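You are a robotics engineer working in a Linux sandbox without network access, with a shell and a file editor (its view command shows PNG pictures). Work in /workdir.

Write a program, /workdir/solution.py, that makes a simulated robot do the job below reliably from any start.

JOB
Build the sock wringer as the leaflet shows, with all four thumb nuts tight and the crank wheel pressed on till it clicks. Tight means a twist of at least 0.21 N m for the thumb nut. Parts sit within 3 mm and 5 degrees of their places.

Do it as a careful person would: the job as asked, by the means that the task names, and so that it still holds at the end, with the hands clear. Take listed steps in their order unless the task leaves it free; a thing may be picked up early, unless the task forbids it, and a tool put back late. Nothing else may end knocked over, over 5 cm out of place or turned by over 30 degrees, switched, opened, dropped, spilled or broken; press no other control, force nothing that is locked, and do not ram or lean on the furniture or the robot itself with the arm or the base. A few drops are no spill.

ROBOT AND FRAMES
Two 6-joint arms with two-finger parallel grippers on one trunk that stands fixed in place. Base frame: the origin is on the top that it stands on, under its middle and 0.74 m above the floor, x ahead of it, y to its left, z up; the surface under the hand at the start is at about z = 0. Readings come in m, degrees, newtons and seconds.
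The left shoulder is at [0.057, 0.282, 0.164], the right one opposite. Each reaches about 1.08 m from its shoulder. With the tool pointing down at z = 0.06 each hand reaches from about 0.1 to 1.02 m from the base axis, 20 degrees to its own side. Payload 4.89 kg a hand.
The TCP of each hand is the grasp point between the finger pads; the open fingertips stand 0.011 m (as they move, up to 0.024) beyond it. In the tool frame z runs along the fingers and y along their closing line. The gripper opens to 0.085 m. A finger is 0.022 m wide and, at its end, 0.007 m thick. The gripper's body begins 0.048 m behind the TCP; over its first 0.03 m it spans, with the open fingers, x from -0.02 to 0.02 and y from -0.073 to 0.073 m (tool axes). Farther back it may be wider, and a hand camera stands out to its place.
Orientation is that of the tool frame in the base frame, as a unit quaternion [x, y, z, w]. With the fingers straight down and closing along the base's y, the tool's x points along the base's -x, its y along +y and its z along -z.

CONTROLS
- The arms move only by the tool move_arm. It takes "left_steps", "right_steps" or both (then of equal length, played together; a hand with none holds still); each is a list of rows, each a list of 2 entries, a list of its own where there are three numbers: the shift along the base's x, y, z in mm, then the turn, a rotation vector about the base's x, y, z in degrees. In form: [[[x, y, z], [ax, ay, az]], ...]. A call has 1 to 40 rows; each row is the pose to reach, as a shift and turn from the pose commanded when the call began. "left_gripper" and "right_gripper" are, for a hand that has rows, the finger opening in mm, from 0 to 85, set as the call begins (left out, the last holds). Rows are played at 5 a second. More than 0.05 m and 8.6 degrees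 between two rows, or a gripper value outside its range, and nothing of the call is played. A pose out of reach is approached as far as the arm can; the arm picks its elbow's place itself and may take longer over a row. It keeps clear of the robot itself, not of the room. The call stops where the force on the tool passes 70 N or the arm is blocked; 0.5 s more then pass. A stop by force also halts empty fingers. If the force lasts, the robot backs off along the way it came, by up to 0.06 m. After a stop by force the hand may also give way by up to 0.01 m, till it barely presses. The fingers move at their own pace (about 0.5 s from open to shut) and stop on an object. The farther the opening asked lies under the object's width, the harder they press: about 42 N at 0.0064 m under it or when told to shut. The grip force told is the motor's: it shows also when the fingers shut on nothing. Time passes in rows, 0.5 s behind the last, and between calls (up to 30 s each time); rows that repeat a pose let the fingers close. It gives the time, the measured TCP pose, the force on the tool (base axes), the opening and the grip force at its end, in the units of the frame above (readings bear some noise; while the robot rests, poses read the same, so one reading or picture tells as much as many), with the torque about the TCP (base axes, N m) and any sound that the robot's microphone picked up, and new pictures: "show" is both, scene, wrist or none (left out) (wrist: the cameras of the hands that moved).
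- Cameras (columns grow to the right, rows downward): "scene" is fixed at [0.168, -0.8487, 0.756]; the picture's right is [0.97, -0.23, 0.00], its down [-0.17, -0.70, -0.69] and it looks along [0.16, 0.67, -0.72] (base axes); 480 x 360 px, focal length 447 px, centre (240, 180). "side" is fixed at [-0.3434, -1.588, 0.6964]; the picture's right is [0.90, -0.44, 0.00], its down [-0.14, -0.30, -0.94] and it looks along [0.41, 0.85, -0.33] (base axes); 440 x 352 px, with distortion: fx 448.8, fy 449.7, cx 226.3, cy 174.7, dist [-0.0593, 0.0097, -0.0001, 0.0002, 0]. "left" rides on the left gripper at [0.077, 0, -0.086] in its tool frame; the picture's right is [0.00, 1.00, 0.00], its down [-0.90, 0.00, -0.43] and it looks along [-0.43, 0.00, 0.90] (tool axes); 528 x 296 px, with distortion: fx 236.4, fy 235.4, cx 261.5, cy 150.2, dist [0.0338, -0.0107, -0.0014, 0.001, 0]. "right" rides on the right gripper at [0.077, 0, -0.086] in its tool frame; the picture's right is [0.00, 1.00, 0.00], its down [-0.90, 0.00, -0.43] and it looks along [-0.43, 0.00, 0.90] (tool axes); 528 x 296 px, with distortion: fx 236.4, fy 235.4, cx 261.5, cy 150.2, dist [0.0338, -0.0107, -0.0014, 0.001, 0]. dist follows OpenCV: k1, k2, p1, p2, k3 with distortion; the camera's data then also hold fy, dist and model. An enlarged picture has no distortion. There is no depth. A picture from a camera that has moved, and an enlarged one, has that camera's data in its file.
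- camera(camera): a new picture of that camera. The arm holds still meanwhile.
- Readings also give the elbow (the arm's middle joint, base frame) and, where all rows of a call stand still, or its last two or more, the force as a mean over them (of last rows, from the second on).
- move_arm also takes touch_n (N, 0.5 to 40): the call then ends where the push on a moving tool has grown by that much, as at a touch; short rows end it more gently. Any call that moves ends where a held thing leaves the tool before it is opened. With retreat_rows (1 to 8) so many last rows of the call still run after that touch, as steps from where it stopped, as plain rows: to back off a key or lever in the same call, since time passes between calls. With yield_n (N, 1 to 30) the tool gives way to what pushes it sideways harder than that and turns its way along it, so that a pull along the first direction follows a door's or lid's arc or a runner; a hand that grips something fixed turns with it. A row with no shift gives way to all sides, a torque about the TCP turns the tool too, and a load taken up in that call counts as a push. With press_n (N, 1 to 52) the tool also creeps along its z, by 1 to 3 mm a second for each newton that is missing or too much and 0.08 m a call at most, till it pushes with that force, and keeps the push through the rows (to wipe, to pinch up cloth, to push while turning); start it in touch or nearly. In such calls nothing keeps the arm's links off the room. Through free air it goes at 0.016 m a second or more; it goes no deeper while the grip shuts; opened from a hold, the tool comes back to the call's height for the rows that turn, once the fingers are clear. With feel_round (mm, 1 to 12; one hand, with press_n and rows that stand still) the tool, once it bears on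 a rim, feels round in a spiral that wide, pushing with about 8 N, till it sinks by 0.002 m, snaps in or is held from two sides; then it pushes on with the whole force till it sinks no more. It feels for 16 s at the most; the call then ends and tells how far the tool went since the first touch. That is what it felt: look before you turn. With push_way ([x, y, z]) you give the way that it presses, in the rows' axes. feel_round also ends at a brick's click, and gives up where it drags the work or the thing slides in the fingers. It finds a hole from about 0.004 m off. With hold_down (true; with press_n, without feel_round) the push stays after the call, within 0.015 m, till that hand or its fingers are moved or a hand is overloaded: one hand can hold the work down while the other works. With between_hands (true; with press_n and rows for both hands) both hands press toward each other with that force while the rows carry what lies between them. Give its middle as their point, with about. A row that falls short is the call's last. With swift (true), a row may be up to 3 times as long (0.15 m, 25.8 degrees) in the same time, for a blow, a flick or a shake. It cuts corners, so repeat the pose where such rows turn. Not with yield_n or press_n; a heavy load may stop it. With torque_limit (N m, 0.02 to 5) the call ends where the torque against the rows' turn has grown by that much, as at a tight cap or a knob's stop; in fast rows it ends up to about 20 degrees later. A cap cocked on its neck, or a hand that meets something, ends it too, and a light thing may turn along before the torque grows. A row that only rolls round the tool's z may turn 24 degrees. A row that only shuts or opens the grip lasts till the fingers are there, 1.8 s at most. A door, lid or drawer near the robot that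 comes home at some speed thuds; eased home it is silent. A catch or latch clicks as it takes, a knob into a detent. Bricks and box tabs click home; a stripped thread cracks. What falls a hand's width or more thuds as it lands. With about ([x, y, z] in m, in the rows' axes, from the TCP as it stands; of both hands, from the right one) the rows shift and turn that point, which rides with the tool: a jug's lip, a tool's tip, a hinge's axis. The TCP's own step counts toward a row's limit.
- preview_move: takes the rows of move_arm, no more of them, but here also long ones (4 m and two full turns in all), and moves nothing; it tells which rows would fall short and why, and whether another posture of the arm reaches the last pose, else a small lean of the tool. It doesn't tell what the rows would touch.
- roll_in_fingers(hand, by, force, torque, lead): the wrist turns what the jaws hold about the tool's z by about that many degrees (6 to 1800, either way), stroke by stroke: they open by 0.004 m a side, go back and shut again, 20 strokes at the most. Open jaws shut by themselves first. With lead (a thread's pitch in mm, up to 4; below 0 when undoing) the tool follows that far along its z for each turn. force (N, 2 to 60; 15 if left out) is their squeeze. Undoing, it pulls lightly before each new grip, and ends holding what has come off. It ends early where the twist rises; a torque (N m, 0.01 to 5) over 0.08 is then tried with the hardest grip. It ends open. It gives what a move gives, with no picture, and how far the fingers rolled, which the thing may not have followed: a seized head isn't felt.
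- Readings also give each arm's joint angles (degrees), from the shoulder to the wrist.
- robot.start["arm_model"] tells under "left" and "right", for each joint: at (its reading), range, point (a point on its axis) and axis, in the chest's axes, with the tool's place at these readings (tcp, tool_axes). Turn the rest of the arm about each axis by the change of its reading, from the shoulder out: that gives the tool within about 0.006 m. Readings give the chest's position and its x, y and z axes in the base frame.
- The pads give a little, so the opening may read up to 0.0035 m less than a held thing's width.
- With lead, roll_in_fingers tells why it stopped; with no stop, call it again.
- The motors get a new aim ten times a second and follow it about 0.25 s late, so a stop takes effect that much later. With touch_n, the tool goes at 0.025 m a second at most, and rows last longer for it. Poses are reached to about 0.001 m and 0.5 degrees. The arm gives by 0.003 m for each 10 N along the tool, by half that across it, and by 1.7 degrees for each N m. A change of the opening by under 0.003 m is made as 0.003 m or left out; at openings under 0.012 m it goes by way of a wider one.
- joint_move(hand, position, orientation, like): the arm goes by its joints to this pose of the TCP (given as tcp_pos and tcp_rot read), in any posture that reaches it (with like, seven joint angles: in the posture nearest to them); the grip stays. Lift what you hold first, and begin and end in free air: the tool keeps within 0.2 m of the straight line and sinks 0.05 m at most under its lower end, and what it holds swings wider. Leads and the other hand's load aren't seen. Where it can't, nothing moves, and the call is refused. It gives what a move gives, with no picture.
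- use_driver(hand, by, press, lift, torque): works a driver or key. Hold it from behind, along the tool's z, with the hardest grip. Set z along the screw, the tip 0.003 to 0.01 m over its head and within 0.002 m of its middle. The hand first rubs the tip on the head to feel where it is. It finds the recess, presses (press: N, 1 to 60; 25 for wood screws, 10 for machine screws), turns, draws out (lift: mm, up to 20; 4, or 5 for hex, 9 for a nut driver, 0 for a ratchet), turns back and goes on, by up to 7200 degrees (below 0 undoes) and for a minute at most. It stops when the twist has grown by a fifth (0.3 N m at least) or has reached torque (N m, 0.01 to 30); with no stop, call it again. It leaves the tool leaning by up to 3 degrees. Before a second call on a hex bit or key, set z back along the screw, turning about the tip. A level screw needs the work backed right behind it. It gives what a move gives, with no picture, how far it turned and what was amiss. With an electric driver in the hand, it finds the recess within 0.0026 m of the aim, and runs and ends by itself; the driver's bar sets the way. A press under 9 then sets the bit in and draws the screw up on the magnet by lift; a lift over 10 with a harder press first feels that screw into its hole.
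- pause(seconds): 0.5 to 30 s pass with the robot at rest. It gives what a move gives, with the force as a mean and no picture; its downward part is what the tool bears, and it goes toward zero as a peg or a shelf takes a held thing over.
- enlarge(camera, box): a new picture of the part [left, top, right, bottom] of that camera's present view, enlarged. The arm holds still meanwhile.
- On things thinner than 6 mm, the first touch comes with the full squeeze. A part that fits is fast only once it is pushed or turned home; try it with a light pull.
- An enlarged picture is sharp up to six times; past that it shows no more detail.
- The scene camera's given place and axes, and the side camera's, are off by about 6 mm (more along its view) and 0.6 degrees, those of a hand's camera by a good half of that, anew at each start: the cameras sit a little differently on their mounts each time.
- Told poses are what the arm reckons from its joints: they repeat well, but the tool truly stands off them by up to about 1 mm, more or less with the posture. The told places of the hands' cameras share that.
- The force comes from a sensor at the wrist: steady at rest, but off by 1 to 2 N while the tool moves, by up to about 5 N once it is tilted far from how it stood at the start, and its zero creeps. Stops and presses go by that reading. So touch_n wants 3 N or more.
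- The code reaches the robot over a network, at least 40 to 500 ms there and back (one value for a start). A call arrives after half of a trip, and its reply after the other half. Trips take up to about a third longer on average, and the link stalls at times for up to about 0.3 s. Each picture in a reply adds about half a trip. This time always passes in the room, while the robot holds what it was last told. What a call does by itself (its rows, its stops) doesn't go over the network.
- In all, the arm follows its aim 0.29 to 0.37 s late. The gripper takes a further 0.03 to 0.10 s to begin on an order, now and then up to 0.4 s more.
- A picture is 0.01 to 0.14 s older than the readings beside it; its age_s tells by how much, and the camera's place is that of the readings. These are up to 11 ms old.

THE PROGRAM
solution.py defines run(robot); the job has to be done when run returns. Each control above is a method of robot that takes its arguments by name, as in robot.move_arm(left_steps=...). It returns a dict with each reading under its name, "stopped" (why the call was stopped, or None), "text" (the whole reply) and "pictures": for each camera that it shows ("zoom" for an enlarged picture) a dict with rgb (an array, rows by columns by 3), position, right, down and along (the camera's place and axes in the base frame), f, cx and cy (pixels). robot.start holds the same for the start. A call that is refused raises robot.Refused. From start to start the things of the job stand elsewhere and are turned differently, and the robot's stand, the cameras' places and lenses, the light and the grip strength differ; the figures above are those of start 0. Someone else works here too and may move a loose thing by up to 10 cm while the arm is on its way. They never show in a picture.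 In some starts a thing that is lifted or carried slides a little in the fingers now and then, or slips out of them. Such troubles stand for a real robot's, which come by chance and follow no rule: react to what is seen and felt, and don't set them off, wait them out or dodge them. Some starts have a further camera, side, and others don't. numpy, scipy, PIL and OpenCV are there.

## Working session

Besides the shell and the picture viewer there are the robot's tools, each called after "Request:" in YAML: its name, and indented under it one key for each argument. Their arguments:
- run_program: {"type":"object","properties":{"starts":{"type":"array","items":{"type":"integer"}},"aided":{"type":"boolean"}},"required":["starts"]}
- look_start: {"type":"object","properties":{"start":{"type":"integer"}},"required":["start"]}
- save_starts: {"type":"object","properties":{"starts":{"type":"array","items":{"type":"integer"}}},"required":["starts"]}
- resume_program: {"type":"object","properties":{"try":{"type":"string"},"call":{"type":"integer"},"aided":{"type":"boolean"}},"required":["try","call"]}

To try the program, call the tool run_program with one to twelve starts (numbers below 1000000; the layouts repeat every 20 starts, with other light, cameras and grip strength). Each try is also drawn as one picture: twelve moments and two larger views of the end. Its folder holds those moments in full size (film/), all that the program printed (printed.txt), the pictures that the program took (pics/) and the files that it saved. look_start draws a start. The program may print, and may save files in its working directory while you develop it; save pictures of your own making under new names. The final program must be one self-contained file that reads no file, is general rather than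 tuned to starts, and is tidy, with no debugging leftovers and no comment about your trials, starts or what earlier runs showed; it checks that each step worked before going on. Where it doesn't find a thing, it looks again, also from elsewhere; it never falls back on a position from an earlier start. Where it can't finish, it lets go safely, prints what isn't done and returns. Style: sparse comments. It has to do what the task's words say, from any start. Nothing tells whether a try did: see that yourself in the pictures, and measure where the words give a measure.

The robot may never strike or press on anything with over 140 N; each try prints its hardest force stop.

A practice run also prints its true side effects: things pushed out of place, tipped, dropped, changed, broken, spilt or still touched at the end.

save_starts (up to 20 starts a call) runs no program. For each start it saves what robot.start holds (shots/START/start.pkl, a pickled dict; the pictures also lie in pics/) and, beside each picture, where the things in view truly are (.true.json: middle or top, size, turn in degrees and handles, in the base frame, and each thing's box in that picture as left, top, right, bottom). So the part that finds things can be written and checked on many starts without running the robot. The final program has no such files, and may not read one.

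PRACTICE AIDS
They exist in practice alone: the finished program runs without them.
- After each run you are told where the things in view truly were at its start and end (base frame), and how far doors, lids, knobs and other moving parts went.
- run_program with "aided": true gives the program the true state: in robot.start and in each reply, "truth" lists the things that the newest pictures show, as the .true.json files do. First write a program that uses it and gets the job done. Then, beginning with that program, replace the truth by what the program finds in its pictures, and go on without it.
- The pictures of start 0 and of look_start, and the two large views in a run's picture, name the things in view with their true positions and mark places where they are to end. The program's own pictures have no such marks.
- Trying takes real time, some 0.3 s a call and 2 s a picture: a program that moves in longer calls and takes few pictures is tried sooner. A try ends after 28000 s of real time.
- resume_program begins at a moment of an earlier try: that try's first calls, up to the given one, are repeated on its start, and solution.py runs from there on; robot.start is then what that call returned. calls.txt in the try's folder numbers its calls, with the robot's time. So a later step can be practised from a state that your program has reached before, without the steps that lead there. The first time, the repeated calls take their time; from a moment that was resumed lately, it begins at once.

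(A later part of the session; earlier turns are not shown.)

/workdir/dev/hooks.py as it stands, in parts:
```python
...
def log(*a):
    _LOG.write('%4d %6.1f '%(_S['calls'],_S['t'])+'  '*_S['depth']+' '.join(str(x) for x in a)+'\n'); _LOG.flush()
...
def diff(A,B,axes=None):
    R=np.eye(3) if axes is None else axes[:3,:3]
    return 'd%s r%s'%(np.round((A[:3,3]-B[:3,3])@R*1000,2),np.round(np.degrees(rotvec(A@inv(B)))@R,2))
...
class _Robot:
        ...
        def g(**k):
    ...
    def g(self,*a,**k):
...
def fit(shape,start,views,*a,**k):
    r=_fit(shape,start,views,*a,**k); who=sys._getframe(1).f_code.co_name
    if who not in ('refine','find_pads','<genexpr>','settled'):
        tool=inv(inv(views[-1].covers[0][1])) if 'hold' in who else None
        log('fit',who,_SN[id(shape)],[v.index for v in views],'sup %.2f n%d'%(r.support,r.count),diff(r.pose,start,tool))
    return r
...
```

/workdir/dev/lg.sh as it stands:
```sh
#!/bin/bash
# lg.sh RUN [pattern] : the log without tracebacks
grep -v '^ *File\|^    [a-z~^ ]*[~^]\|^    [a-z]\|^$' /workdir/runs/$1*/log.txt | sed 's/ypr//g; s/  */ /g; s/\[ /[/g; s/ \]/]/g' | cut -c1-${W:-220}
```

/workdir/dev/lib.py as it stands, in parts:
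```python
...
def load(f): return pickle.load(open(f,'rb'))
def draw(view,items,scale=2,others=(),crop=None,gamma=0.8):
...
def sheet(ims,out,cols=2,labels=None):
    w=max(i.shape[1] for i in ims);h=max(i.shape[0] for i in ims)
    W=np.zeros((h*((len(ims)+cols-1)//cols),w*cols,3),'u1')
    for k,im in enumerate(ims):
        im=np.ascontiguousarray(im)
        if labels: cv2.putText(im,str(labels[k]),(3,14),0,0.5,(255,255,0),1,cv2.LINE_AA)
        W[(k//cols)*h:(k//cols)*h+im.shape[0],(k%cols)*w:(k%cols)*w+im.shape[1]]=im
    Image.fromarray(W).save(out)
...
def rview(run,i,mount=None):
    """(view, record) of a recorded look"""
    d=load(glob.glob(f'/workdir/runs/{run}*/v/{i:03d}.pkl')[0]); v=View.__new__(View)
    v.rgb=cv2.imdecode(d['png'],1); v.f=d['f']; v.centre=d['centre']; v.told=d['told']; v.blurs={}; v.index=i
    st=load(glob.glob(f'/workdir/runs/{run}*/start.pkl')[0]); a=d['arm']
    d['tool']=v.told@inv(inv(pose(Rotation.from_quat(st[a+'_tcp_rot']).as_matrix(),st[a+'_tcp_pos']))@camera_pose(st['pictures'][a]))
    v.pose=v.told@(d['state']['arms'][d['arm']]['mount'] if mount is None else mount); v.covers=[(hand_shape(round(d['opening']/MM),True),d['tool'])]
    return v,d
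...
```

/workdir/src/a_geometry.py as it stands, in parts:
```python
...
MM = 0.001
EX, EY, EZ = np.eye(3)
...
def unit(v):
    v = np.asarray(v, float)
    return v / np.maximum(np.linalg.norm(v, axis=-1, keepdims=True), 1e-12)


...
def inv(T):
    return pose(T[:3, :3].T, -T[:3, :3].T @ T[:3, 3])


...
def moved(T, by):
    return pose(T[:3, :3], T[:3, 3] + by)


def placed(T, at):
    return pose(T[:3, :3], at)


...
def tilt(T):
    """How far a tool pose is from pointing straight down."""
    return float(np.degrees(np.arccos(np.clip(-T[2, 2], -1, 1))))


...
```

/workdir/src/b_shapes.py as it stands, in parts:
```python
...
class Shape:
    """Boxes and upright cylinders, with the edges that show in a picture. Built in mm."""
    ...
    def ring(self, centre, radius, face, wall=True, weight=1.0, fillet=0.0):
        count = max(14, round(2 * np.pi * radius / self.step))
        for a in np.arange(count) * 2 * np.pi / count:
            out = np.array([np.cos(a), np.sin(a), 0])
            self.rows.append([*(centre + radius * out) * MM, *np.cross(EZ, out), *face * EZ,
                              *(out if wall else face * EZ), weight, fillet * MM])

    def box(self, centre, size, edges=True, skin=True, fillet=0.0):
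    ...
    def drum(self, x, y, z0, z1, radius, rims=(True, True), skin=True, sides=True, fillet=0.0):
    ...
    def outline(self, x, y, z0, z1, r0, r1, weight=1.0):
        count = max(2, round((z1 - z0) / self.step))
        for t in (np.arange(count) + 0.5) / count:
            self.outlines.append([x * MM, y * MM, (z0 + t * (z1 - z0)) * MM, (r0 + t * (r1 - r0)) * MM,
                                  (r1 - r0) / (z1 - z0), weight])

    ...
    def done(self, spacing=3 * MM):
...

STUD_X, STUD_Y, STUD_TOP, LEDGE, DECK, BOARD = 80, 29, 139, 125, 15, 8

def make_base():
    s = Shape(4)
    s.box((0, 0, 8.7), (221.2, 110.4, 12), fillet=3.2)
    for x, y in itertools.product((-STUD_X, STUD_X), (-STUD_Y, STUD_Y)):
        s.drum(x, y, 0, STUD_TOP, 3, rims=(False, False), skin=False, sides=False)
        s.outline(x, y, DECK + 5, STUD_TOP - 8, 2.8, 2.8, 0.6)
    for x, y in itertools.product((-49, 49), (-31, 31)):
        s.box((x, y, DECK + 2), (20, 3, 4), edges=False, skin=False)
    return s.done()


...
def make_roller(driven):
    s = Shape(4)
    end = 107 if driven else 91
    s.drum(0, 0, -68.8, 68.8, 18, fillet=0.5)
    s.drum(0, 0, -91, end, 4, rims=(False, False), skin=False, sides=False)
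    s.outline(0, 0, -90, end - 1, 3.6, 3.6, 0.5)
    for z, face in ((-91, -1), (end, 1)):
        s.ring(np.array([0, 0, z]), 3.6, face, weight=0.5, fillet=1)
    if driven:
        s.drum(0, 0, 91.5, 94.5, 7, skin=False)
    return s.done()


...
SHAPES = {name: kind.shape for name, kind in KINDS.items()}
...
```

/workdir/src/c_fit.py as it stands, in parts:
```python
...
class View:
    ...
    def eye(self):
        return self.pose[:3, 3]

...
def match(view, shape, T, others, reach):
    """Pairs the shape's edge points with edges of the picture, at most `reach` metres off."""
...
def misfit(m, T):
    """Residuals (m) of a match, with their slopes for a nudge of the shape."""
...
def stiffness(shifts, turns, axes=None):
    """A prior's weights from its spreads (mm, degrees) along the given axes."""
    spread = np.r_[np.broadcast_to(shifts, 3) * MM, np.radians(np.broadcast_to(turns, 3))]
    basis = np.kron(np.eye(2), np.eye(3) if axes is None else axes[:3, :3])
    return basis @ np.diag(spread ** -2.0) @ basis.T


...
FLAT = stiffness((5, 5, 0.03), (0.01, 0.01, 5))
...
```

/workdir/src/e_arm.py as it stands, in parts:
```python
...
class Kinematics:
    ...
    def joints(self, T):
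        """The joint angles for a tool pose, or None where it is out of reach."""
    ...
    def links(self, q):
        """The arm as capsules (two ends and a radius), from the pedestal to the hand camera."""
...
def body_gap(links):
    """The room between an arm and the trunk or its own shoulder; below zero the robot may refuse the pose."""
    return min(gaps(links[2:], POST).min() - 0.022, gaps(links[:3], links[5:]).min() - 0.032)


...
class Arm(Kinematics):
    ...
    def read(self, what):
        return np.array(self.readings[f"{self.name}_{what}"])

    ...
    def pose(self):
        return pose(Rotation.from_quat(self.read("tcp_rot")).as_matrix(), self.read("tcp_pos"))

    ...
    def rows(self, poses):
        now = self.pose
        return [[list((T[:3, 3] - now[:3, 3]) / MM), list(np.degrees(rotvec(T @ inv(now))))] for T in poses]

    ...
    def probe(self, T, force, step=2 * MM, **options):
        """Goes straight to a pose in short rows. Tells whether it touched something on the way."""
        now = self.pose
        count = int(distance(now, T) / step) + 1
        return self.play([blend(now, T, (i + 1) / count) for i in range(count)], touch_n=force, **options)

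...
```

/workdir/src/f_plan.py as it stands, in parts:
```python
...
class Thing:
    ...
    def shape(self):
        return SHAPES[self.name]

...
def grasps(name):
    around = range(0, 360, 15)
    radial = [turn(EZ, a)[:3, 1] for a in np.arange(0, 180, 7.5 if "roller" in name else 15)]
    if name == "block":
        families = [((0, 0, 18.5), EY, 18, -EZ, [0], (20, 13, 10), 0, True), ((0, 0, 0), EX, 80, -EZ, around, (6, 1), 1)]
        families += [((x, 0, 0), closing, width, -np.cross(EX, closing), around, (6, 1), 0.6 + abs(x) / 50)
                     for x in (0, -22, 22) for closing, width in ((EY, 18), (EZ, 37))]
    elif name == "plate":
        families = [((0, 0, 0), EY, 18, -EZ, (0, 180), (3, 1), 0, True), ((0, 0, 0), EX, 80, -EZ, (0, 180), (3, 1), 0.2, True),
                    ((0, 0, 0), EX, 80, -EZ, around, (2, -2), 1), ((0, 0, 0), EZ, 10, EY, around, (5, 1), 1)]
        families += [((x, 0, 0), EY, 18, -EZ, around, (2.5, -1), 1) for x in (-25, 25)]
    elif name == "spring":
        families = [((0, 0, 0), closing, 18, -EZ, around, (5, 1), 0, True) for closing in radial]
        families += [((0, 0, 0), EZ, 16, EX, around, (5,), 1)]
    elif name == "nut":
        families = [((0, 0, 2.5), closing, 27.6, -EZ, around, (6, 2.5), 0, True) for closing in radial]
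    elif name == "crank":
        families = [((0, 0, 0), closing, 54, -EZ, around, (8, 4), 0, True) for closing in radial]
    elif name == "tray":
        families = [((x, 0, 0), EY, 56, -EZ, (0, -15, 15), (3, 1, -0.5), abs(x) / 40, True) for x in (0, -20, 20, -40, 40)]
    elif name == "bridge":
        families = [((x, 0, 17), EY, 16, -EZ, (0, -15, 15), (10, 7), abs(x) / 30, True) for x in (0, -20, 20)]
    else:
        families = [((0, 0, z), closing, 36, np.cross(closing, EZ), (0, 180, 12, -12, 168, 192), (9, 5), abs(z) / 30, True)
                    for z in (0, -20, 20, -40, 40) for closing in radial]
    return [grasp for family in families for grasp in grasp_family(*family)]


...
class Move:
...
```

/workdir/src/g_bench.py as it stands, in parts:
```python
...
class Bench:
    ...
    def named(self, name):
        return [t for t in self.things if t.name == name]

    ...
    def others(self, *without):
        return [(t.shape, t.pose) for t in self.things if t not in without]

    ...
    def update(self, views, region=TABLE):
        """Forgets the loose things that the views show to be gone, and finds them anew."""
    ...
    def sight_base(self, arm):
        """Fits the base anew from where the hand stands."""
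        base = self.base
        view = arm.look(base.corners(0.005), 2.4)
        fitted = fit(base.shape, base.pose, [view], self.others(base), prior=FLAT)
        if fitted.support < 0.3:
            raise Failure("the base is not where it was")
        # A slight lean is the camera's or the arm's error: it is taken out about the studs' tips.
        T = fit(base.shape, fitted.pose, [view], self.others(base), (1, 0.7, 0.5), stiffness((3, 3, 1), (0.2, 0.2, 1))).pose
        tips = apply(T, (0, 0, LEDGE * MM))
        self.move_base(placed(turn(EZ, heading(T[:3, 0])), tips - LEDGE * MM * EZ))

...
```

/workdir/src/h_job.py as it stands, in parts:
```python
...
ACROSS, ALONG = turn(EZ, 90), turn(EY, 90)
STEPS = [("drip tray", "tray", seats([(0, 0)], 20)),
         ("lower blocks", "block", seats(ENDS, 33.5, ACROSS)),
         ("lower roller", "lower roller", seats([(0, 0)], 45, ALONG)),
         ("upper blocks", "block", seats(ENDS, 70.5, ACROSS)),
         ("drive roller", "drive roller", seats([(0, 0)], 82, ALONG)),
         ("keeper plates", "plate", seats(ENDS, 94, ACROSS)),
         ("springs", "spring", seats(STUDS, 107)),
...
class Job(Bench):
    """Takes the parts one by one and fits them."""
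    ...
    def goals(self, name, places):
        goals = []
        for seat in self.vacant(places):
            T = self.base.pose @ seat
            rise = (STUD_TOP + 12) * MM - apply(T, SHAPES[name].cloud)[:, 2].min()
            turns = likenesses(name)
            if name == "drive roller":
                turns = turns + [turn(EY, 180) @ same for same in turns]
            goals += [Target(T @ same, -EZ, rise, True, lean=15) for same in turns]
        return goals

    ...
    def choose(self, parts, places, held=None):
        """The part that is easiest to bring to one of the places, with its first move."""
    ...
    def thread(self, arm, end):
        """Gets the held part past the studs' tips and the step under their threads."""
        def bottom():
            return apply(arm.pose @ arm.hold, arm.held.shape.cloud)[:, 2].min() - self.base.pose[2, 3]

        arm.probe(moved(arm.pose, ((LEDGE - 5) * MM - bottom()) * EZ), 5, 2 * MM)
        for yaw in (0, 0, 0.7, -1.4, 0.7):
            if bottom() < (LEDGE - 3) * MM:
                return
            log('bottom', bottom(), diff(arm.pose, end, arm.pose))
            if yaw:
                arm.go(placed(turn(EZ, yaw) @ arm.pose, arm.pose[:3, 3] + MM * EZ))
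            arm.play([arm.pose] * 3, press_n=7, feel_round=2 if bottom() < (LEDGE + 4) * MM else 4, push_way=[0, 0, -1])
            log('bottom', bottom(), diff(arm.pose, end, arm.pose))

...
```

```bash
cd /workdir; for s in 3 8 13; do echo "=== $s"; W=170 dev/lg.sh 019_start$s | grep 'bottom\|pads\|verify\|!!' | head -20; done;  for s in 3 8 13; do echo "=== $s"; W=230 dev/lg.sh 019_start$s | sed -n '/fit_parts lower/,$p' | grep -v 'text: \(left\|right\) j' | head -22; done
```

```text
=== 3
 4 2.9 pads d[0.56 1.5 -0.28] r[-0.08 -0.19 -0.17] 0.81
 8 7.7 pads d[0.46 -1.39 -2.64] r[-0.2 -0.34 0.22] 0.9
 104 149.3 fit verify tray [14] sup 0.98 n76 d[-0.21 0.38 1.69] r[0.6 0.39 -0.21]
 135 193.5 bottom 0.13513493932998327 d[-0.25 -0.69 -120.24] r[-0.23 -0.1 0.07]
 136 204.7 bottom 0.05382453268279762 d[0.87 0.07 -40.05] r[1.12 1.54 -0.51]
 152 226.3 bottom 0.1252196052886675 d[-0.08 -0.65 -110.36] r[0.18 -0.16 0.19]
 153 236.3 bottom 0.04501960528866749 d[0.95 0.29 -30.17] r[0.18 -0.16 0.19]
 160 245.4 fit verify block [21] sup 0.95 n104 d[-1.12 -0.1 1.82] r[-0.08 -0.07 -0.18]
 190 285.3 bottom 0.1252838176246517 d[0.02 -0.18 -110.53] r[0.15 -0.32 -0.04]
 191 294.9 bottom 0.0450131338841312 d[0.07 -0.45 -30.74] r[-0.66 -0.88 0.43]
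 198 303.9 fit verify block [26] sup 0.90 n93 d[0.35 0.27 2.23] r[-0.04 -0.15 -0.44]
 220 346.9 !! put Failure the lower roller slipped out
 220 346.9 !! fit_parts Failure the lower roller slipped out
=== 8
 4 2.9 pads d[-0.79 2.25 7.63] r[-0.58 -0.11 0.13] 0.87
 8 7.1 pads d[-0.35 2.4 2.72] r[0.37 0.16 0.13] 0.84
 85 118.0 fit verify tray [12] sup 0.99 n66 d[0.64 -0.15 0.52] r[0.15 -0.1 -0.09]
 116 159.3 bottom 0.12450434692100625 d[-0.02 0.31 -109.59] r[0.13 0.09 0.17]
 117 169.2 bottom 0.04418367859083851 d[1.12 -0.45 -29.68] r[-0.1 0.72 0.17]
 124 177.5 fit verify block [17] sup 0.93 n97 d[-1.21 0.31 1.22] r[0.15 -0.1 -0.1]
 154 214.5 bottom 0.12463249130688837 d[-1.16 -0.52 -109.89] r[0.15 -0.34 0.03]
 155 224.7 bottom 0.044074202542536314 d[0.39 -0.55 -29.5] r[0.71 -0.45 -0.09]
 162 233.1 fit verify block [22] sup 0.89 n105 d[-0.66 -0.04 1.44] r[0.05 0.01 0.]
 271 409.4 !! fit_parts Failure the lower roller could not be fitted
=== 13
 4 3.0 pads d[0.89 -0.53 3.95] r[0.63 0.1 -0.08] 0.92
 8 7.4 pads d[-1.39 0.13 4.36] r[0.24 0.15 0.25] 0.88
 87 123.2 fit verify tray [12] sup 0.99 n76 d[0.08 0.02 0.21] r[-0.62 -0.07 -0.36]
 118 167.0 bottom 0.12394945787887554 d[-0.78 -0.22 -109.2] r[0.29 -0.31 0.25]
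 119 177.4 bottom 0.043329997468485246 d[0.5 1.13 -29.31] r[0.5 1.29 0.13]
 126 186.3 fit verify block [17] sup 0.91 n95 d[-0.63 0.85 0.89] r[-0.06 -0.33 -0.26]
 156 224.8 bottom 0.12412798106878128 d[0.49 -0.59 -109.31] r[0.37 -0.18 -0.22]
 157 234.9 bottom 0.043985644679998284 d[1.73 -0.22 -29.53] r[0.46 -0.64 0.36]
 164 243.8 fit verify block [22] sup 0.94 n105 d[-1.52 -0.19 1.34] r[-0.02 -0.21 -0.2]
 186 285.9 !! put Failure the lower roller slipped out
 186 285.9 !! fit_parts Failure the lower roller slipped out
=== 3
 198 303.9 fit_parts lower roller ..
 198 303.9 choose -> [lower roller[221.6 -425.8 26.] [90. 90. -180.], Move(right w36 o48 rel48 drop0 cost3.00 final lean0 at [380.6 -152.8 44.5] [28.5 75. 90.])] 3.2s
 198 303.9 approach lower roller[221.6 -425.8 26.] [90. 90. -180.] Move(right w36 o48 rel48 drop0 cost3.00 final lean0 at [380.6 -152.8 44.5] [28.5 75. 90.]) ..
 207 322.7 refine inspect lower roller [27, 28] Fit(0.76/0.61 n209 [222.2 -425.4 25.2] [176.8 88.7 -93.2]) d[0.62 0.38 -0.78] r[0.07 1.27 -0.01]
 207 322.7 inspect -> True 0.1s
 207 322.7 choose -> [lower roller[222.5 -425.7 26.] [-89.9 90. 0.], Move(right w36 o48 rel48 drop0 cost2.92 final lean0 at [380.6 -152.8 44.5] [28.5 75. 90.])] 2.8s
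 207 322.7 approach -> Move(right w36 o48 rel48 drop0 cost2.92 final lean0 at [380.6 -152.8 44.5] [28.5 75. 90.]) 3.1s
 207 322.7 take lower roller[222.5 -425.7 26.] [-89.9 90. 0.] Move(right w36 o48 rel48 drop0 cost2.92 final lean0 at [380.6 -152.8 44.5] [28.5 75. 90.])
 214 337.7 > move_arm right 13 {'touch_n': 7} p [227.6 -465. 43.8] F [0.8, -1.2, 1.1] M [0.13, 0.06, -0.05] o 0.048 0.0 | 
 215 339.3 > move_arm right 3 {'right_gripper': 28.0} p [227.8 -465.4 44.] F [0.7, -0.1, 0.3] M [-0.04, 0.08, -0.04] o 0.0356 40.0 | 
 216 341.3 take -> True 0.0s
 216 341.3 put Move(right w36 o48 rel48 drop0 cost2.92 final lean0 at [380.6 -152.8 44.5] [28.5 75. 90.]) ..
 220 346.9 fit check_hold lower roller [29] sup 0.18 n89 d[1.05 -0.01 0.26] r[0. -0.12 -0.02]
 220 346.9 !! put Failure the lower roller slipped out
 220 346.9 !! fit_parts Failure the lower roller slipped out
 220 346.9 Traceback (most recent call last):
<run_path>.Failure: the lower roller slipped out
 220 346.9 == checkpoint 220
=== 8
 162 233.1 fit_parts lower roller ..
 162 233.1 choose -> [lower roller[223.4 -374.1 26.] [-89.8 90. -0.], Move(right w36 o48 rel48 drop0 cost2.84 final lean12 at [368.8 -97. 44.9] [-21.3 82.5 90.])] 3.1s
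 162 233.1 approach lower roller[223.4 -374.1 26.] [-89.8 90. -0.] Move(right w36 o48 rel48 drop0 cost2.84 final lean12 at [368.8 -97. 44.9] [-21.3 82.5 90.]) ..
 171 249.4 refine inspect lower roller [23, 24] Fit(0.94/0.91 n188 [223.6 -374.3 25.1] [-173.1 89.7 -83.3]) d[0.22 -0.15 -0.86] r[-0.03 0.28 0.02]
 171 249.4 inspect -> True 0.1s
 171 249.4 choose -> [lower roller[223.8 -374.1 26.] [90.2 90. -180.], Move(right w36 o48 rel48 drop0 cost2.77 final lean12 at [368.8 -97. 44.9] [-21.3 82.5 90.])] 3.1s
 171 249.4 approach -> Move(right w36 o48 rel48 drop0 cost2.77 final lean12 at [368.8 -97. 44.9] [-21.3 82.5 90.]) 3.3s
 171 249.4 take lower roller[223.8 -374.1 26.] [90.2 90. -180.] Move(right w36 o48 rel48 drop0 cost2.77 final lean12 at [368.8 -97. 44.9] [-21.3 82.5 90.])
 173 254.2 preview right hand would fall short: row 4 (row 4: the arm would meet the robot's body; short by 0.005 m and 0.0 degrees; no clear posture reaches the last pose from here; it does with the tool turned by [0.0, -15.0, 3.
 173 254.2 take -> False 0.0s
 173 254.2 choose -> [lower roller[223.8 -374.1 26.] [90.2 90. -180.], Move(right w36 o48 rel48 drop0 cost2.93 final lean12 at [368.8 -97. 44.9] [158.7 82.5 90.])] 3.3s
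 173 254.2 == checkpoint 173
 173 254.2 approach lower roller[223.8 -374.1 26.] [90.2 90. -180.] Move(right w36 o48 rel48 drop0 cost2.93 final lean12 at [368.8 -97. 44.9] [158.7 82.5 90.]) ..
 182 268.1 refine inspect lower roller [25, 26] Fit(0.80/0.97 n228 [221.9 -373.9 25.2] [-178.8 88.6 -88.9]) d[-1.91 0.15 -0.82] r[-0.03 1.43 -0.03]
 182 268.1 inspect -> True 0.1s
 182 268.1 choose -> [lower roller[222.2 -373.6 26.] [90.1 90. 180.], Move(right w36 o48 rel48 drop0 cost3.13 final lean12 at [368.8 -97. 44.9] [158.7 82.5 90.])] 2.8s
 182 268.1 approach -> Move(right w36 o48 rel48 drop0 cost3.13 final lean12 at [368.8 -97. 44.9] [158.7 82.5 90.]) 3.1s
 182 268.1 take lower roller[222.2 -373.6 26.] [90.1 90. 180.] Move(right w36 o48 rel48 drop0 cost3.13 final lean12 at [368.8 -97. 44.9] [158.7 82.5 90.])
 184 272.7 preview right hand would fall short: row 4 (row 4: the arm would meet the robot's body; short by 0.005 m and 0.0 degrees; no clear posture reaches the last pose from here; it does with the tool turned by [0.0, 15.0, -3.
 184 272.7 take -> False 0.0s
 184 272.7 choose -> [lower roller[222.2 -373.6 26.] [90.1 90. 180.], Move(right w36 o42 rel48 drop0 cost3.15 final lean12 at [368.8 -97. 44.9] [-21.3 75. 90.])] 3.6s
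 184 272.7 == checkpoint 184
=== 13
 164 243.8 fit_parts lower roller ..
 164 243.8 choose -> [lower roller[222. -424.8 26.] [90. 90. -180.], Move(right w36 o48 rel48 drop0 cost2.85 final lean0 at [377.7 -132.1 45.2] [-6.5 75. 90.])] 3.1s
 164 243.8 approach lower roller[222. -424.8 26.] [90. 90. -180.] Move(right w36 o48 rel48 drop0 cost2.85 final lean0 at [377.7 -132.1 45.2] [-6.5 75. 90.]) ..
 173 261.8 refine inspect lower roller [23, 24] Fit(0.82/0.70 n206 [221.7 -426. 25.2] [174.1 87.6 -95.8]) d[-0.29 -1.2 -0.84] r[0.24 2.37 -0.08]
 173 261.8 inspect -> True 0.1s
 173 261.8 choose -> [lower roller[222.1 -426.4 26.] [-89.9 90. 0.], Move(right w36 o48 rel48 drop0 cost2.78 final lean0 at [377.7 -132.1 45.2] [-6.5 75. 90.])] 2.7s
 173 261.8 approach -> Move(right w36 o48 rel48 drop0 cost2.78 final lean0 at [377.7 -132.1 45.2] [-6.5 75. 90.]) 3.0s
 173 261.8 take lower roller[222.1 -426.4 26.] [-89.9 90. 0.] Move(right w36 o48 rel48 drop0 cost2.78 final lean0 at [377.7 -132.1 45.2] [-6.5 75. 90.])
 180 276.2 > move_arm right 13 {'touch_n': 7} p [226.7 -465.4 43.7] F [1.2, -0.3, 0.2] M [0.05, 0.15, -0.01] o 0.0481 0.0 | 
 181 278.4 > move_arm right 3 {'right_gripper': 28.0} p [226.6 -465.1 43.7] F [1.5, -1.2, 2.4] M [0.57, 0.18, -0.07] o 0.0357 36.6 | 
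 182 280.4 take -> True 0.0s
 182 280.4 put Move(right w36 o48 rel48 drop0 cost2.78 final lean0 at [377.7 -132.1 45.2] [-6.5 75. 90.]) ..
 186 285.9 fit check_hold lower roller [25] sup 0.16 n83 d[0.65 -0. 0.19] r[-0. -0.14 -0.]
 186 285.9 !! put Failure the lower roller slipped out
 186 285.9 !! fit_parts Failure the lower roller slipped out
 186 285.9 Traceback (most recent call last):
<run_path>.Failure: the lower roller slipped out
 186 285.9 == checkpoint 186
```

```bash
cd /workdir; cat > dev/t29.py <<'EOF'
exec(open('/workdir/dev/lib.py').read())
def base(L,W,z0,z1,r,sr=2.8):
    s=Shape(4); s.box((0,0,(z0+z1)/2),(L,W,z1-z0),fillet=r)
    for x,y in itertools.product((-80,80),(-29,29)):
        s.drum(x,y,0,139,3,rims=(False,False),skin=False,sides=False); s.outline(x,y,21,123,sr,sr,.6)
    return s.done(.02)
recs=[]
for run in glob.glob('runs/019_*'):
    for f in sorted(glob.glob(run+'/v/*')):
        v,d=rview(run[5:],int(f[-7:-4]))
        if d['why']=='sight_base':
            th=d['state']['things']; T=[t[1] for t in th if t[0]=='base'][0]; O=[(SHAPES[t[0]],t[1]) for t in th if t[0]!='base']
            recs.append((v,placed(T,(*T[:2,3],0)),O))
print(len(recs))
def ev(*P):
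    S=base(*P); out=[]
    for v,T,O in recs:
        f=fit(S,T,[v],O,(3,2,1,.7,.5),stiffness((5,5,3),(.3,.3,2))); out.append((f.support,f.pose[2,3]*1000))
    print(P,np.round(np.mean(out,0),3),np.round(np.std(out,0),2)); return S
for P in eval(sys.argv[1]): S=ev(*P)
ims=[]
for v,T,O in recs[3:5]+recs[-2:]:
    f=fit(S,T,[v],O,(3,2,1,.7,.5),stiffness((5,5,3),(.3,.3,2))); im=draw(v,[(S,f.pose)],1,O); ims.append(cv2.resize(im,None,fx=740/im.shape[1],fy=740/im.shape[1],interpolation=cv2.INTER_AREA))
sheet(ims,'pics/a.png',2)
EOF
python3 dev/t29.py "[(221.2,110.4,2.7,14.7,3.2),(220,110,4,16,3.2),(220,110,4,16,2),(220,110,4,16,2.6),(220,110,2,16,2.6),(220,110,0,16,2.6),(220,110,4,16,2.6,3)]"
```

```text
20
(221.2, 110.4, 2.7, 14.7, 3.2) [ 0.762 -0.979] [0.07 0.89]
(220, 110, 4, 16, 3.2) [ 0.76  -0.893] [0.08 0.79]
(220, 110, 4, 16, 2) [ 0.752 -1.702] [0.07 0.74]
(220, 110, 4, 16, 2.6) [ 0.755 -1.189] [0.07 0.72]
(220, 110, 2, 16, 2.6) [ 0.752 -1.353] [0.07 0.84]
(220, 110, 0, 16, 2.6) [ 0.757 -1.222] [0.07 0.75]
(220, 110, 4, 16, 2.6, 3) [ 0.78  -1.198] [0.08 0.71]
```

View /workdir/pics/a.png

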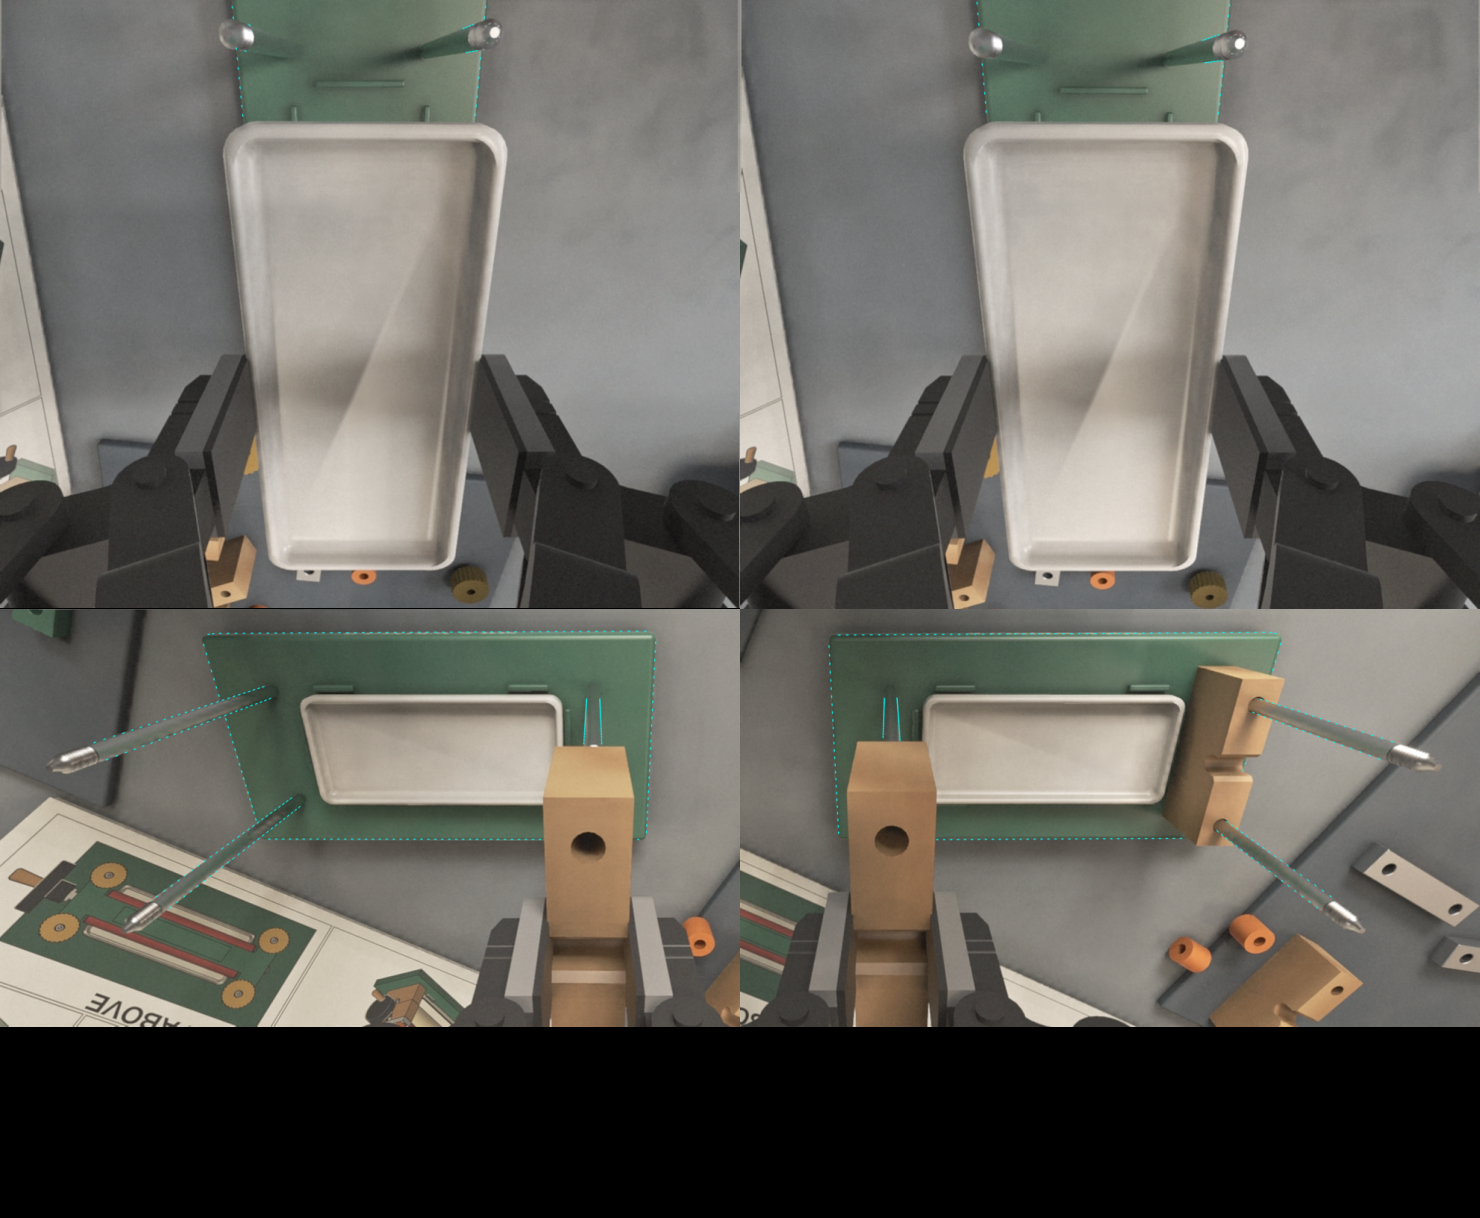

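```bash
cd /workdir; cat > dev/t30.py <<'EOF'
exec(open('/workdir/dev/t29.py').read().split('def ev')[0])
recs=[r for r in recs if len(r[0].outline(SHAPES['base'],r[1],r[2])[0])>120]
print(len(recs))
P0=np.array(eval(sys.argv[1]),float)
def base2(P):
    L,W,r,sr,sx,sy=P
    s=Shape(4); s.box((0,0,10),(L,W,12),fillet=r)
    for x,y in itertools.product((-sx,sx),(-sy,sy)):
        s.drum(x,y,0,139,3,rims=(False,False),skin=False,sides=False); s.outline(x,y,21,123,sr,sr,.999)
    return s.done(.05)
S=base2(P0); rows={}
for v,T,O in recs:
    f=fit(S,T,[v],O,(3,2,1,.7,.5),stiffness((5,5,.3),(.2,.2,2))); m=match(v,S,f.pose,O,.8*MM); r,J=misfit(m,f.pose); g=J[:,:3]@f.pose[:3,:3]; o=m['own']*1000
    ok=m['strength']>.5; stud=m['weights']==.999
    e=inv(f.pose)@v.pose; eye=e[:3,3]*1000; out=[]
    for nm,k,ax in (('+x',o[:,0]>106,0),('-x',o[:,0]<-106,0),('+y',o[:,1]>51,1),('-y',o[:,1]<-51,1)):
        k=k&ok&~stud&(m['weights']>.5)
        if k.sum()>4:
            off=np.median(-r[k]/g[k,ax]*np.sign(o[k,ax]))*1000; ang=np.degrees(np.arctan2(np.median((eye[ax]-o[k,ax])*np.sign(o[k,ax])),eye[2]-16)); out.append('%s %+.2f@%.0f'%(nm,off,ang)); rows.setdefault(nm[1],[]).append((ang,off))
    for x,y in itertools.product((-1,1),(-1,1)):
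        k=stud&ok&(o[:,0]*x>0)&(o[:,1]*y>0)
        if k.sum()>10:
            n=unit(g[k,:2]); rad=unit(o[k,:2]-(x*P0[4],y*P0[5])); sgn=np.sign((n*rad).sum(1)); d=-r[k]/np.linalg.norm(g[k,:2],axis=1)*1000
            ref=np.sign(n@n[0]); a,b=d[ref*sgn>0]*ref[ref*sgn>0],d[ref*sgn<0]*ref[ref*sgn<0]
            if len(a)>2 and len(b)>2: out.append('s%+.2f/r%+.2f'%((np.median(a)+np.median(b))/2,(np.median(a)-np.median(b))/2))
    print('z%.2f'%(f.pose[2,3]*1000),round(f.support,2),' '.join(out))
EOF
python3 dev/t30.py "(220,110,3.2,3,80,29)"
```

```text
20
12
z-0.03 0.66 +x -0.11@-35 -x -0.02@-6 +y -0.11@4 -y -0.08@-25 s-0.01/r-0.11 s+0.07/r+0.05
z-0.01 0.77 +x +0.16@-6 -x -0.03@-35 +y -0.10@4 -y -0.05@-25 s-0.01/r+0.04 s-0.02/r-0.01 s-0.24/r+0.15
z-0.07 0.68 +x -0.21@-35 -x -0.06@-7 +y -0.26@-25 -y -0.34@4 s-0.02/r-0.02 s-0.03/r-0.02 s+0.05/r+0.03
z-0.01 0.71 +x -0.01@-6 -x -0.08@-35 +y -0.04@-25 s+0.02/r-0.01 s-0.04/r-0.00
z-0.11 0.74 +x -0.07@-6 -x -0.16@-35 +y -0.12@-25 -y +0.03@4 s-0.07/r-0.03 s-0.01/r-0.03 s-0.03/r+0.03
z-0.09 0.72 +x -0.14@-6 -x -0.09@-36 +y -0.10@-26 -y +0.05@4 s-0.04/r-0.03 s-0.05/r-0.01 s+0.09/r-0.09
z0.01 0.7 +x +0.03@-6 -x +0.07@-36 +y -0.53@-26 -y -0.09@4 s+0.05/r-0.01 s-0.07/r+0.01
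z0.09 0.75 +x +0.03@-6 -x +0.06@-35 +y +0.03@5 -y +0.12@-26 s+0.09/r-0.12 s+0.07/r-0.00 s-0.01/r+0.07
z-0.04 0.77 +x -0.17@-36 -x -0.02@-6 +y -0.03@4 -y -0.13@-26 s+0.09/r-0.04 s-0.07/r-0.03 s+0.06/r-0.05
z-0.03 0.67 +x -0.04@-35 -x -0.05@-6 +y +0.06@-26 -y +0.03@5 s+0.26/r-0.15 s+0.08/r-0.08
z0.05 0.7 +x -0.21@-35 -x +0.06@-6 +y +0.12@-26 -y -0.06@5 s+0.06/r-0.16 s-0.07/r-0.09
z-0.03 0.68 +x -0.06@-6 -x -0.09@-35 +y +0.05@-26 -y +0.04@5 s+0.02/r-0.04 s-0.15/r-0.10 s-0.06/r+0.23
```

```bash
cd /workdir; python3 - <<'EOF'
p='src/b_shapes.py'; s=open(p).read()
s=s.replace("80, 29, 139, 125, 15, 8","80, 29, 139, 125, 16, 8").replace("s.box((0, 0, 8.7), (221.2, 110.4, 12), fillet=3.2)","s.box((0, 0, 10), (220, 110, 12), fillet=3.4)").replace("s.outline(x, y, DECK + 5, STUD_TOP - 8, 2.8, 2.8, 0.6)","s.outline(x, y, DECK + 5, LEDGE - 2, 3, 3)")
open(p,'w').write(s)
p='src/h_job.py'; s=open(p).read()
for a,b in (("0)], 20)","0)], 21)"),("33.5,","34.5,"),("45, ALONG","46, ALONG"),("70.5","71.5"),("82, ALONG","83, ALONG"),("94, ACROSS","95, ACROSS"),("107)","108)"),("120)","121)"),("132.5","133.5")):
    assert s.count(a)==1,a; s=s.replace(a,b)
open(p,'w').write(s)
EOF
cat > dev/t31.py <<'EOF'
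exec(open('/workdir/dev/lib.py').read())
ims=[]
for run,i in (('019_start3',29),('019_start13',24)):
    v,d=rview(run,i); st=d['state']; part=[t for t in st['things'] if t[0]=='lower roller'][0]
    T=d['tool']@st['arms']['right']['hold'] if i==29 else part[1]
    im=draw(v,[(SHAPES['lower roller'],T)],1); print(im.shape); ims.append(cv2.resize(im,None,fx=740/max(im.shape),fy=740/max(im.shape),interpolation=cv2.INTER_AREA))
sheet(ims,'pics/a.png',2)
EOF
python3 dev/t31.py
```

```text
(559, 527, 3)
(560, 527, 3)
```

View /workdir/pics/a.png

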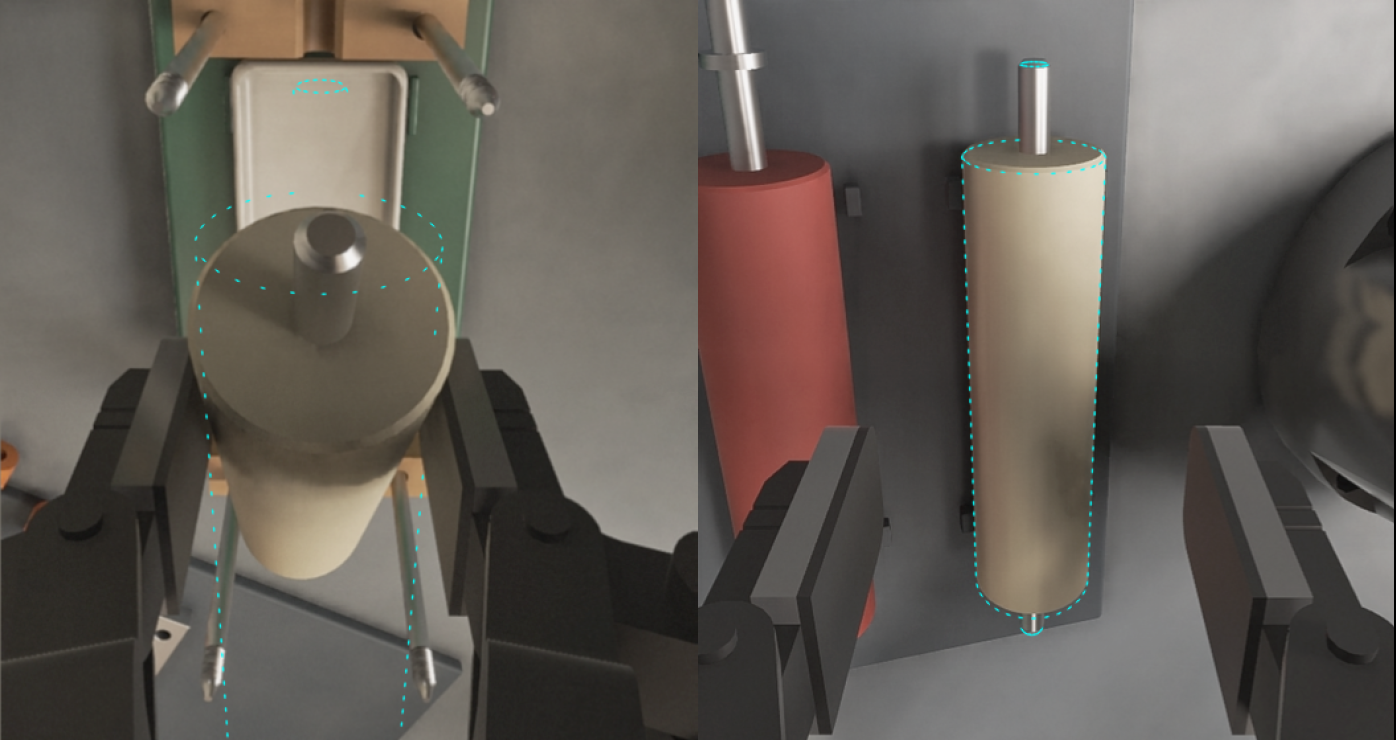

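```bash
cd /workdir; cat > dev/t32.py <<'EOF'
exec(open('/workdir/dev/lib.py').read())
def roller(R,h,f,end=91,sr=4):
    s=Shape(3); s.drum(0,0,-h,h,R,fillet=f); s.drum(0,0,-end,end,4,rims=(False,False),skin=False,sides=False); s.outline(0,0,-end+2,end-2,sr,sr,.5)
    for z,face in ((-end,-1),(end,1)): s.ring(np.array([0,0,z]),sr,face,weight=.5,fillet=1)
    return s.done(.02)
recs=[]
for run,ids in (('019_start3',(27,28)),('019_start8',(23,24)),('019_start8',(25,26)),('019_start8',(27,28)),('019_start13',(23,24))):
    V=[rview(run,i) for i in ids]; T=[t[1] for t in V[1][1]['state']['things'] if t[0]=='lower roller'][0]; recs.append(([v for v,d in V],T))
for P in eval(sys.argv[1]):
    S=roller(*P); out=[]
    for V,T in recs:
        f=fit(S,T,V,(),(3,2,1,.7,.5),stiffness(4,3)); out.append((f.support,f.pose[2,3]*1000,np.degrees(abs(f.pose[2,2]))))
    print(P,np.round(np.mean(out,0),3),np.round(np.std(out,0),2))
im=draw(V[1],[(S,f.pose)],3); sheet([im[100:550,500:1100],im[1150:1600,500:1100]],'pics/a.png',2)
EOF
python3 dev/t32.py "[(18,68.8,.5),(18,68,.5),(18,68,1.5),(18,69,1.5),(18,69,2.5),(18,70,2.5),(17.7,69,1.5),(18,69,2,91,3.6),(18,69,2,90),(18,69,2)]"
```

```text
(18, 68.8, 0.5) [ 0.826 25.364  0.115] [0.07 0.14 0.13]
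(18, 68, 0.5) [ 0.801 25.551  0.481] [0.03 0.26 0.35]
(18, 68, 1.5) [ 0.786 25.446  0.154] [0.03 0.19 0.15]
(18, 69, 1.5) [ 0.875 25.395  0.087] [0.05 0.13 0.08]
(18, 69, 2.5) [ 0.849 25.56   0.223] [0.04 0.22 0.19]
(18, 70, 2.5) [ 0.835 25.314  0.255] [0.03 0.15 0.09]
(17.7, 69, 1.5) [ 0.729 26.403  0.302] [0.05 0.17 0.12]
(18, 69, 2, 91, 3.6) [ 0.893 25.515  0.116] [0.05 0.14 0.07]
(18, 69, 2, 90) [ 0.87  25.528  0.14 ] [0.05 0.15 0.09]
(18, 69, 2) [ 0.87  25.512  0.117] [0.05 0.15 0.07]
```

View /workdir/pics/a.png

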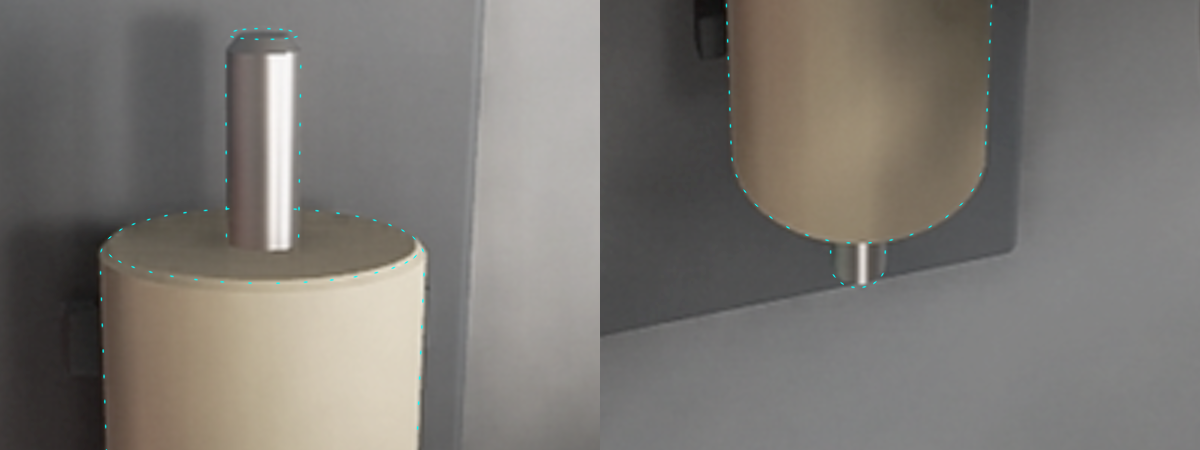

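```bash
cd /workdir; python3 - <<'EOF'
def sub(p,*pairs):
    s=open(p).read()
    for a,b in pairs:
        assert s.count(a)==1,(p,a,s.count(a)); s=s.replace(a,b)
    open(p,'w').write(s)
sub('src/b_shapes.py',("-68.8, 68.8, 18, fillet=0.5","-69, 69, 17.9, fillet=1.8"),("s.outline(0, 0, -90, end - 1, 3.6, 3.6, 0.5)","s.outline(0, 0, -89, end - 2, 3.8, 3.8, 0.5)"),("z]), 3.6, face, weight=0.5, fillet=1)","z]), 3.8, face, weight=0.5, fillet=1.5)"))
sub('src/f_plan.py',("""        families = [((0, 0, z), closing, 36, np.cross(closing, EZ), (0, 180, 12, -12, 168, 192), (9, 5), abs(z) / 30, True)
                    for z in (0, -20, 20, -40, 40) for closing in radial]""","""        tilts = [side + lean for side in (0, 180) for lean in (0, 12, -12, 24, -24, 36, -36)]
        families = [((0, 0, 0), closing, 36, np.cross(closing, EZ), tilts, (10, 6), 0, True) for closing in radial]"""))
sub('src/g_bench.py',("""        fitted = fit(base.shape, base.pose, [view], self.others(base), prior=FLAT)
""","""        fitted = fit(base.shape, moved(base.pose, -base.pose[2, 3] * EZ), [view], self.others(base), prior=FLAT)
"""),("stiffness((3, 3, 1), (0.2, 0.2, 1))","stiffness((3, 3, 0.5), (0.15, 0.15, 1))"))
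sub('src/h_job.py',("True, lean=15) for same","True, lean=40 if \"roller\" in name else 15) for same"),
("""        arm.probe(moved(arm.pose, ((LEDGE - 5) * MM - bottom()) * EZ), 5, 2 * MM)
""","""        for height in (STUD_TOP + 1, LEDGE + 3, LEDGE - 5):
            if arm.probe(moved(end, (arm.pose[2, 3] - end[2, 3] + height * MM - bottom()) * EZ), 5, 2.5 * MM):
                break
            log('at', height, diff(arm.pose, end, arm.pose))
"""),("push_way=[0, 0, -1])\n            log('bottom', bottom(), diff(arm.pose, end, arm.pose))","push_way=[0, 0, -1])"))
open('dev/sub.py','w').write('''def sub(p,*pairs):
    s=open(p).read()
    for a,b in pairs:
        assert s.count(a)==1,(p,a,s.count(a)); s=s.replace(a,b)
    open(p,'w').write(s)
''')
EOF
cat > dev/t33.py <<'EOF'
exec(open('/workdir/dev/lib.py').read())
class R: pass
def job_at(run,cp=None):
    d=glob.glob(f'/workdir/runs/{run}*')[0]; r=R(); r.start=load(d+'/start.pkl'); job=Job(r)
    st=load(sorted(glob.glob(d+'/cp*.pkl'))[-1] if cp is None else d+'/cp%04d.pkl'%cp); job.arms['left'].readings.update(st['readings']); job.things=[Thing(*t) for t in st['things']]
    for n,a in st['arms'].items(): job.arms[n].mount=a['mount']
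    return job
def brief(x): return None if x is None else 'Move(%s w%.0f o%.0f rel%.0f drop%.0f cost%.2f %s lean%.0f)'%(x.arm.name,x.grasp.width*1000,x.opening*1000,x.release*1000,x.drop*1000,x.cost,'final' if x.target.final else 'stage',tilt(x.target.pose@x.grasp.pose))
if __name__=='__main__':
  for run,cp in (('019_start3',198),('019_start8',162),('018_start12',None)):
    job=job_at(run,cp)
    for name,k in (('lower roller',2),('drive roller',4)):
        t=time.time(); part,m=job.choose(job.named(name),STEPS[k][2]); 
        if m is None: print(run,name,None); continue
        T=part.pose@m.grasp.pose; print(run,name,brief(m),T[:3,2],'gap %.3f'%body_gap(m.arm.links(m.arm.joints(T))),m.arm.joints(T).round(),'%.1fs'%(time.time()-t))
EOF
python3 dev/t33.py
```

```text
019_start3 lower roller Move(right w36 o48 rel48 drop0 cost3.48 final lean0) [-0.2588 -0.     -0.9659] gap -0.013 [-37. -34. 158. 112.  99.  54.] 2.0s
019_start3 drive roller Move(left w36 o48 rel48 drop0 cost0.81 final lean0) [-0.1305 -0.     -0.9914] gap 0.034 [ 64.  66.  32.  95.  83. -26.] 0.5s
019_start8 lower roller Move(right w36 o48 rel48 drop0 cost2.08 final lean24) [-0.1181 -0.4071 -0.9057] gap 0.005 [  5. -24. 158. 125. 113. -85.] 1.0s
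019_start8 drive roller Move(right w36 o48 rel48 drop0 cost0.81 final lean0) [-0.1305 -0.0003 -0.9914] gap 0.035 [ -20.  -21.  154.  127.   93. -110.] 0.4s
018_start12 lower roller Move(right w36 o48 rel48 drop0 cost0.82 final lean0) [-0.1305  0.0003 -0.9914] gap 0.010 [  3. -28. 157. 121.  90. -87.] 0.4s
018_start12 drive roller Move(right w36 o48 rel48 drop0 cost0.66 final lean0) [-0.1305 -0.     -0.9914] gap 0.064 [  2. -13. 150. 129.  90. -88.] 0.3s
```

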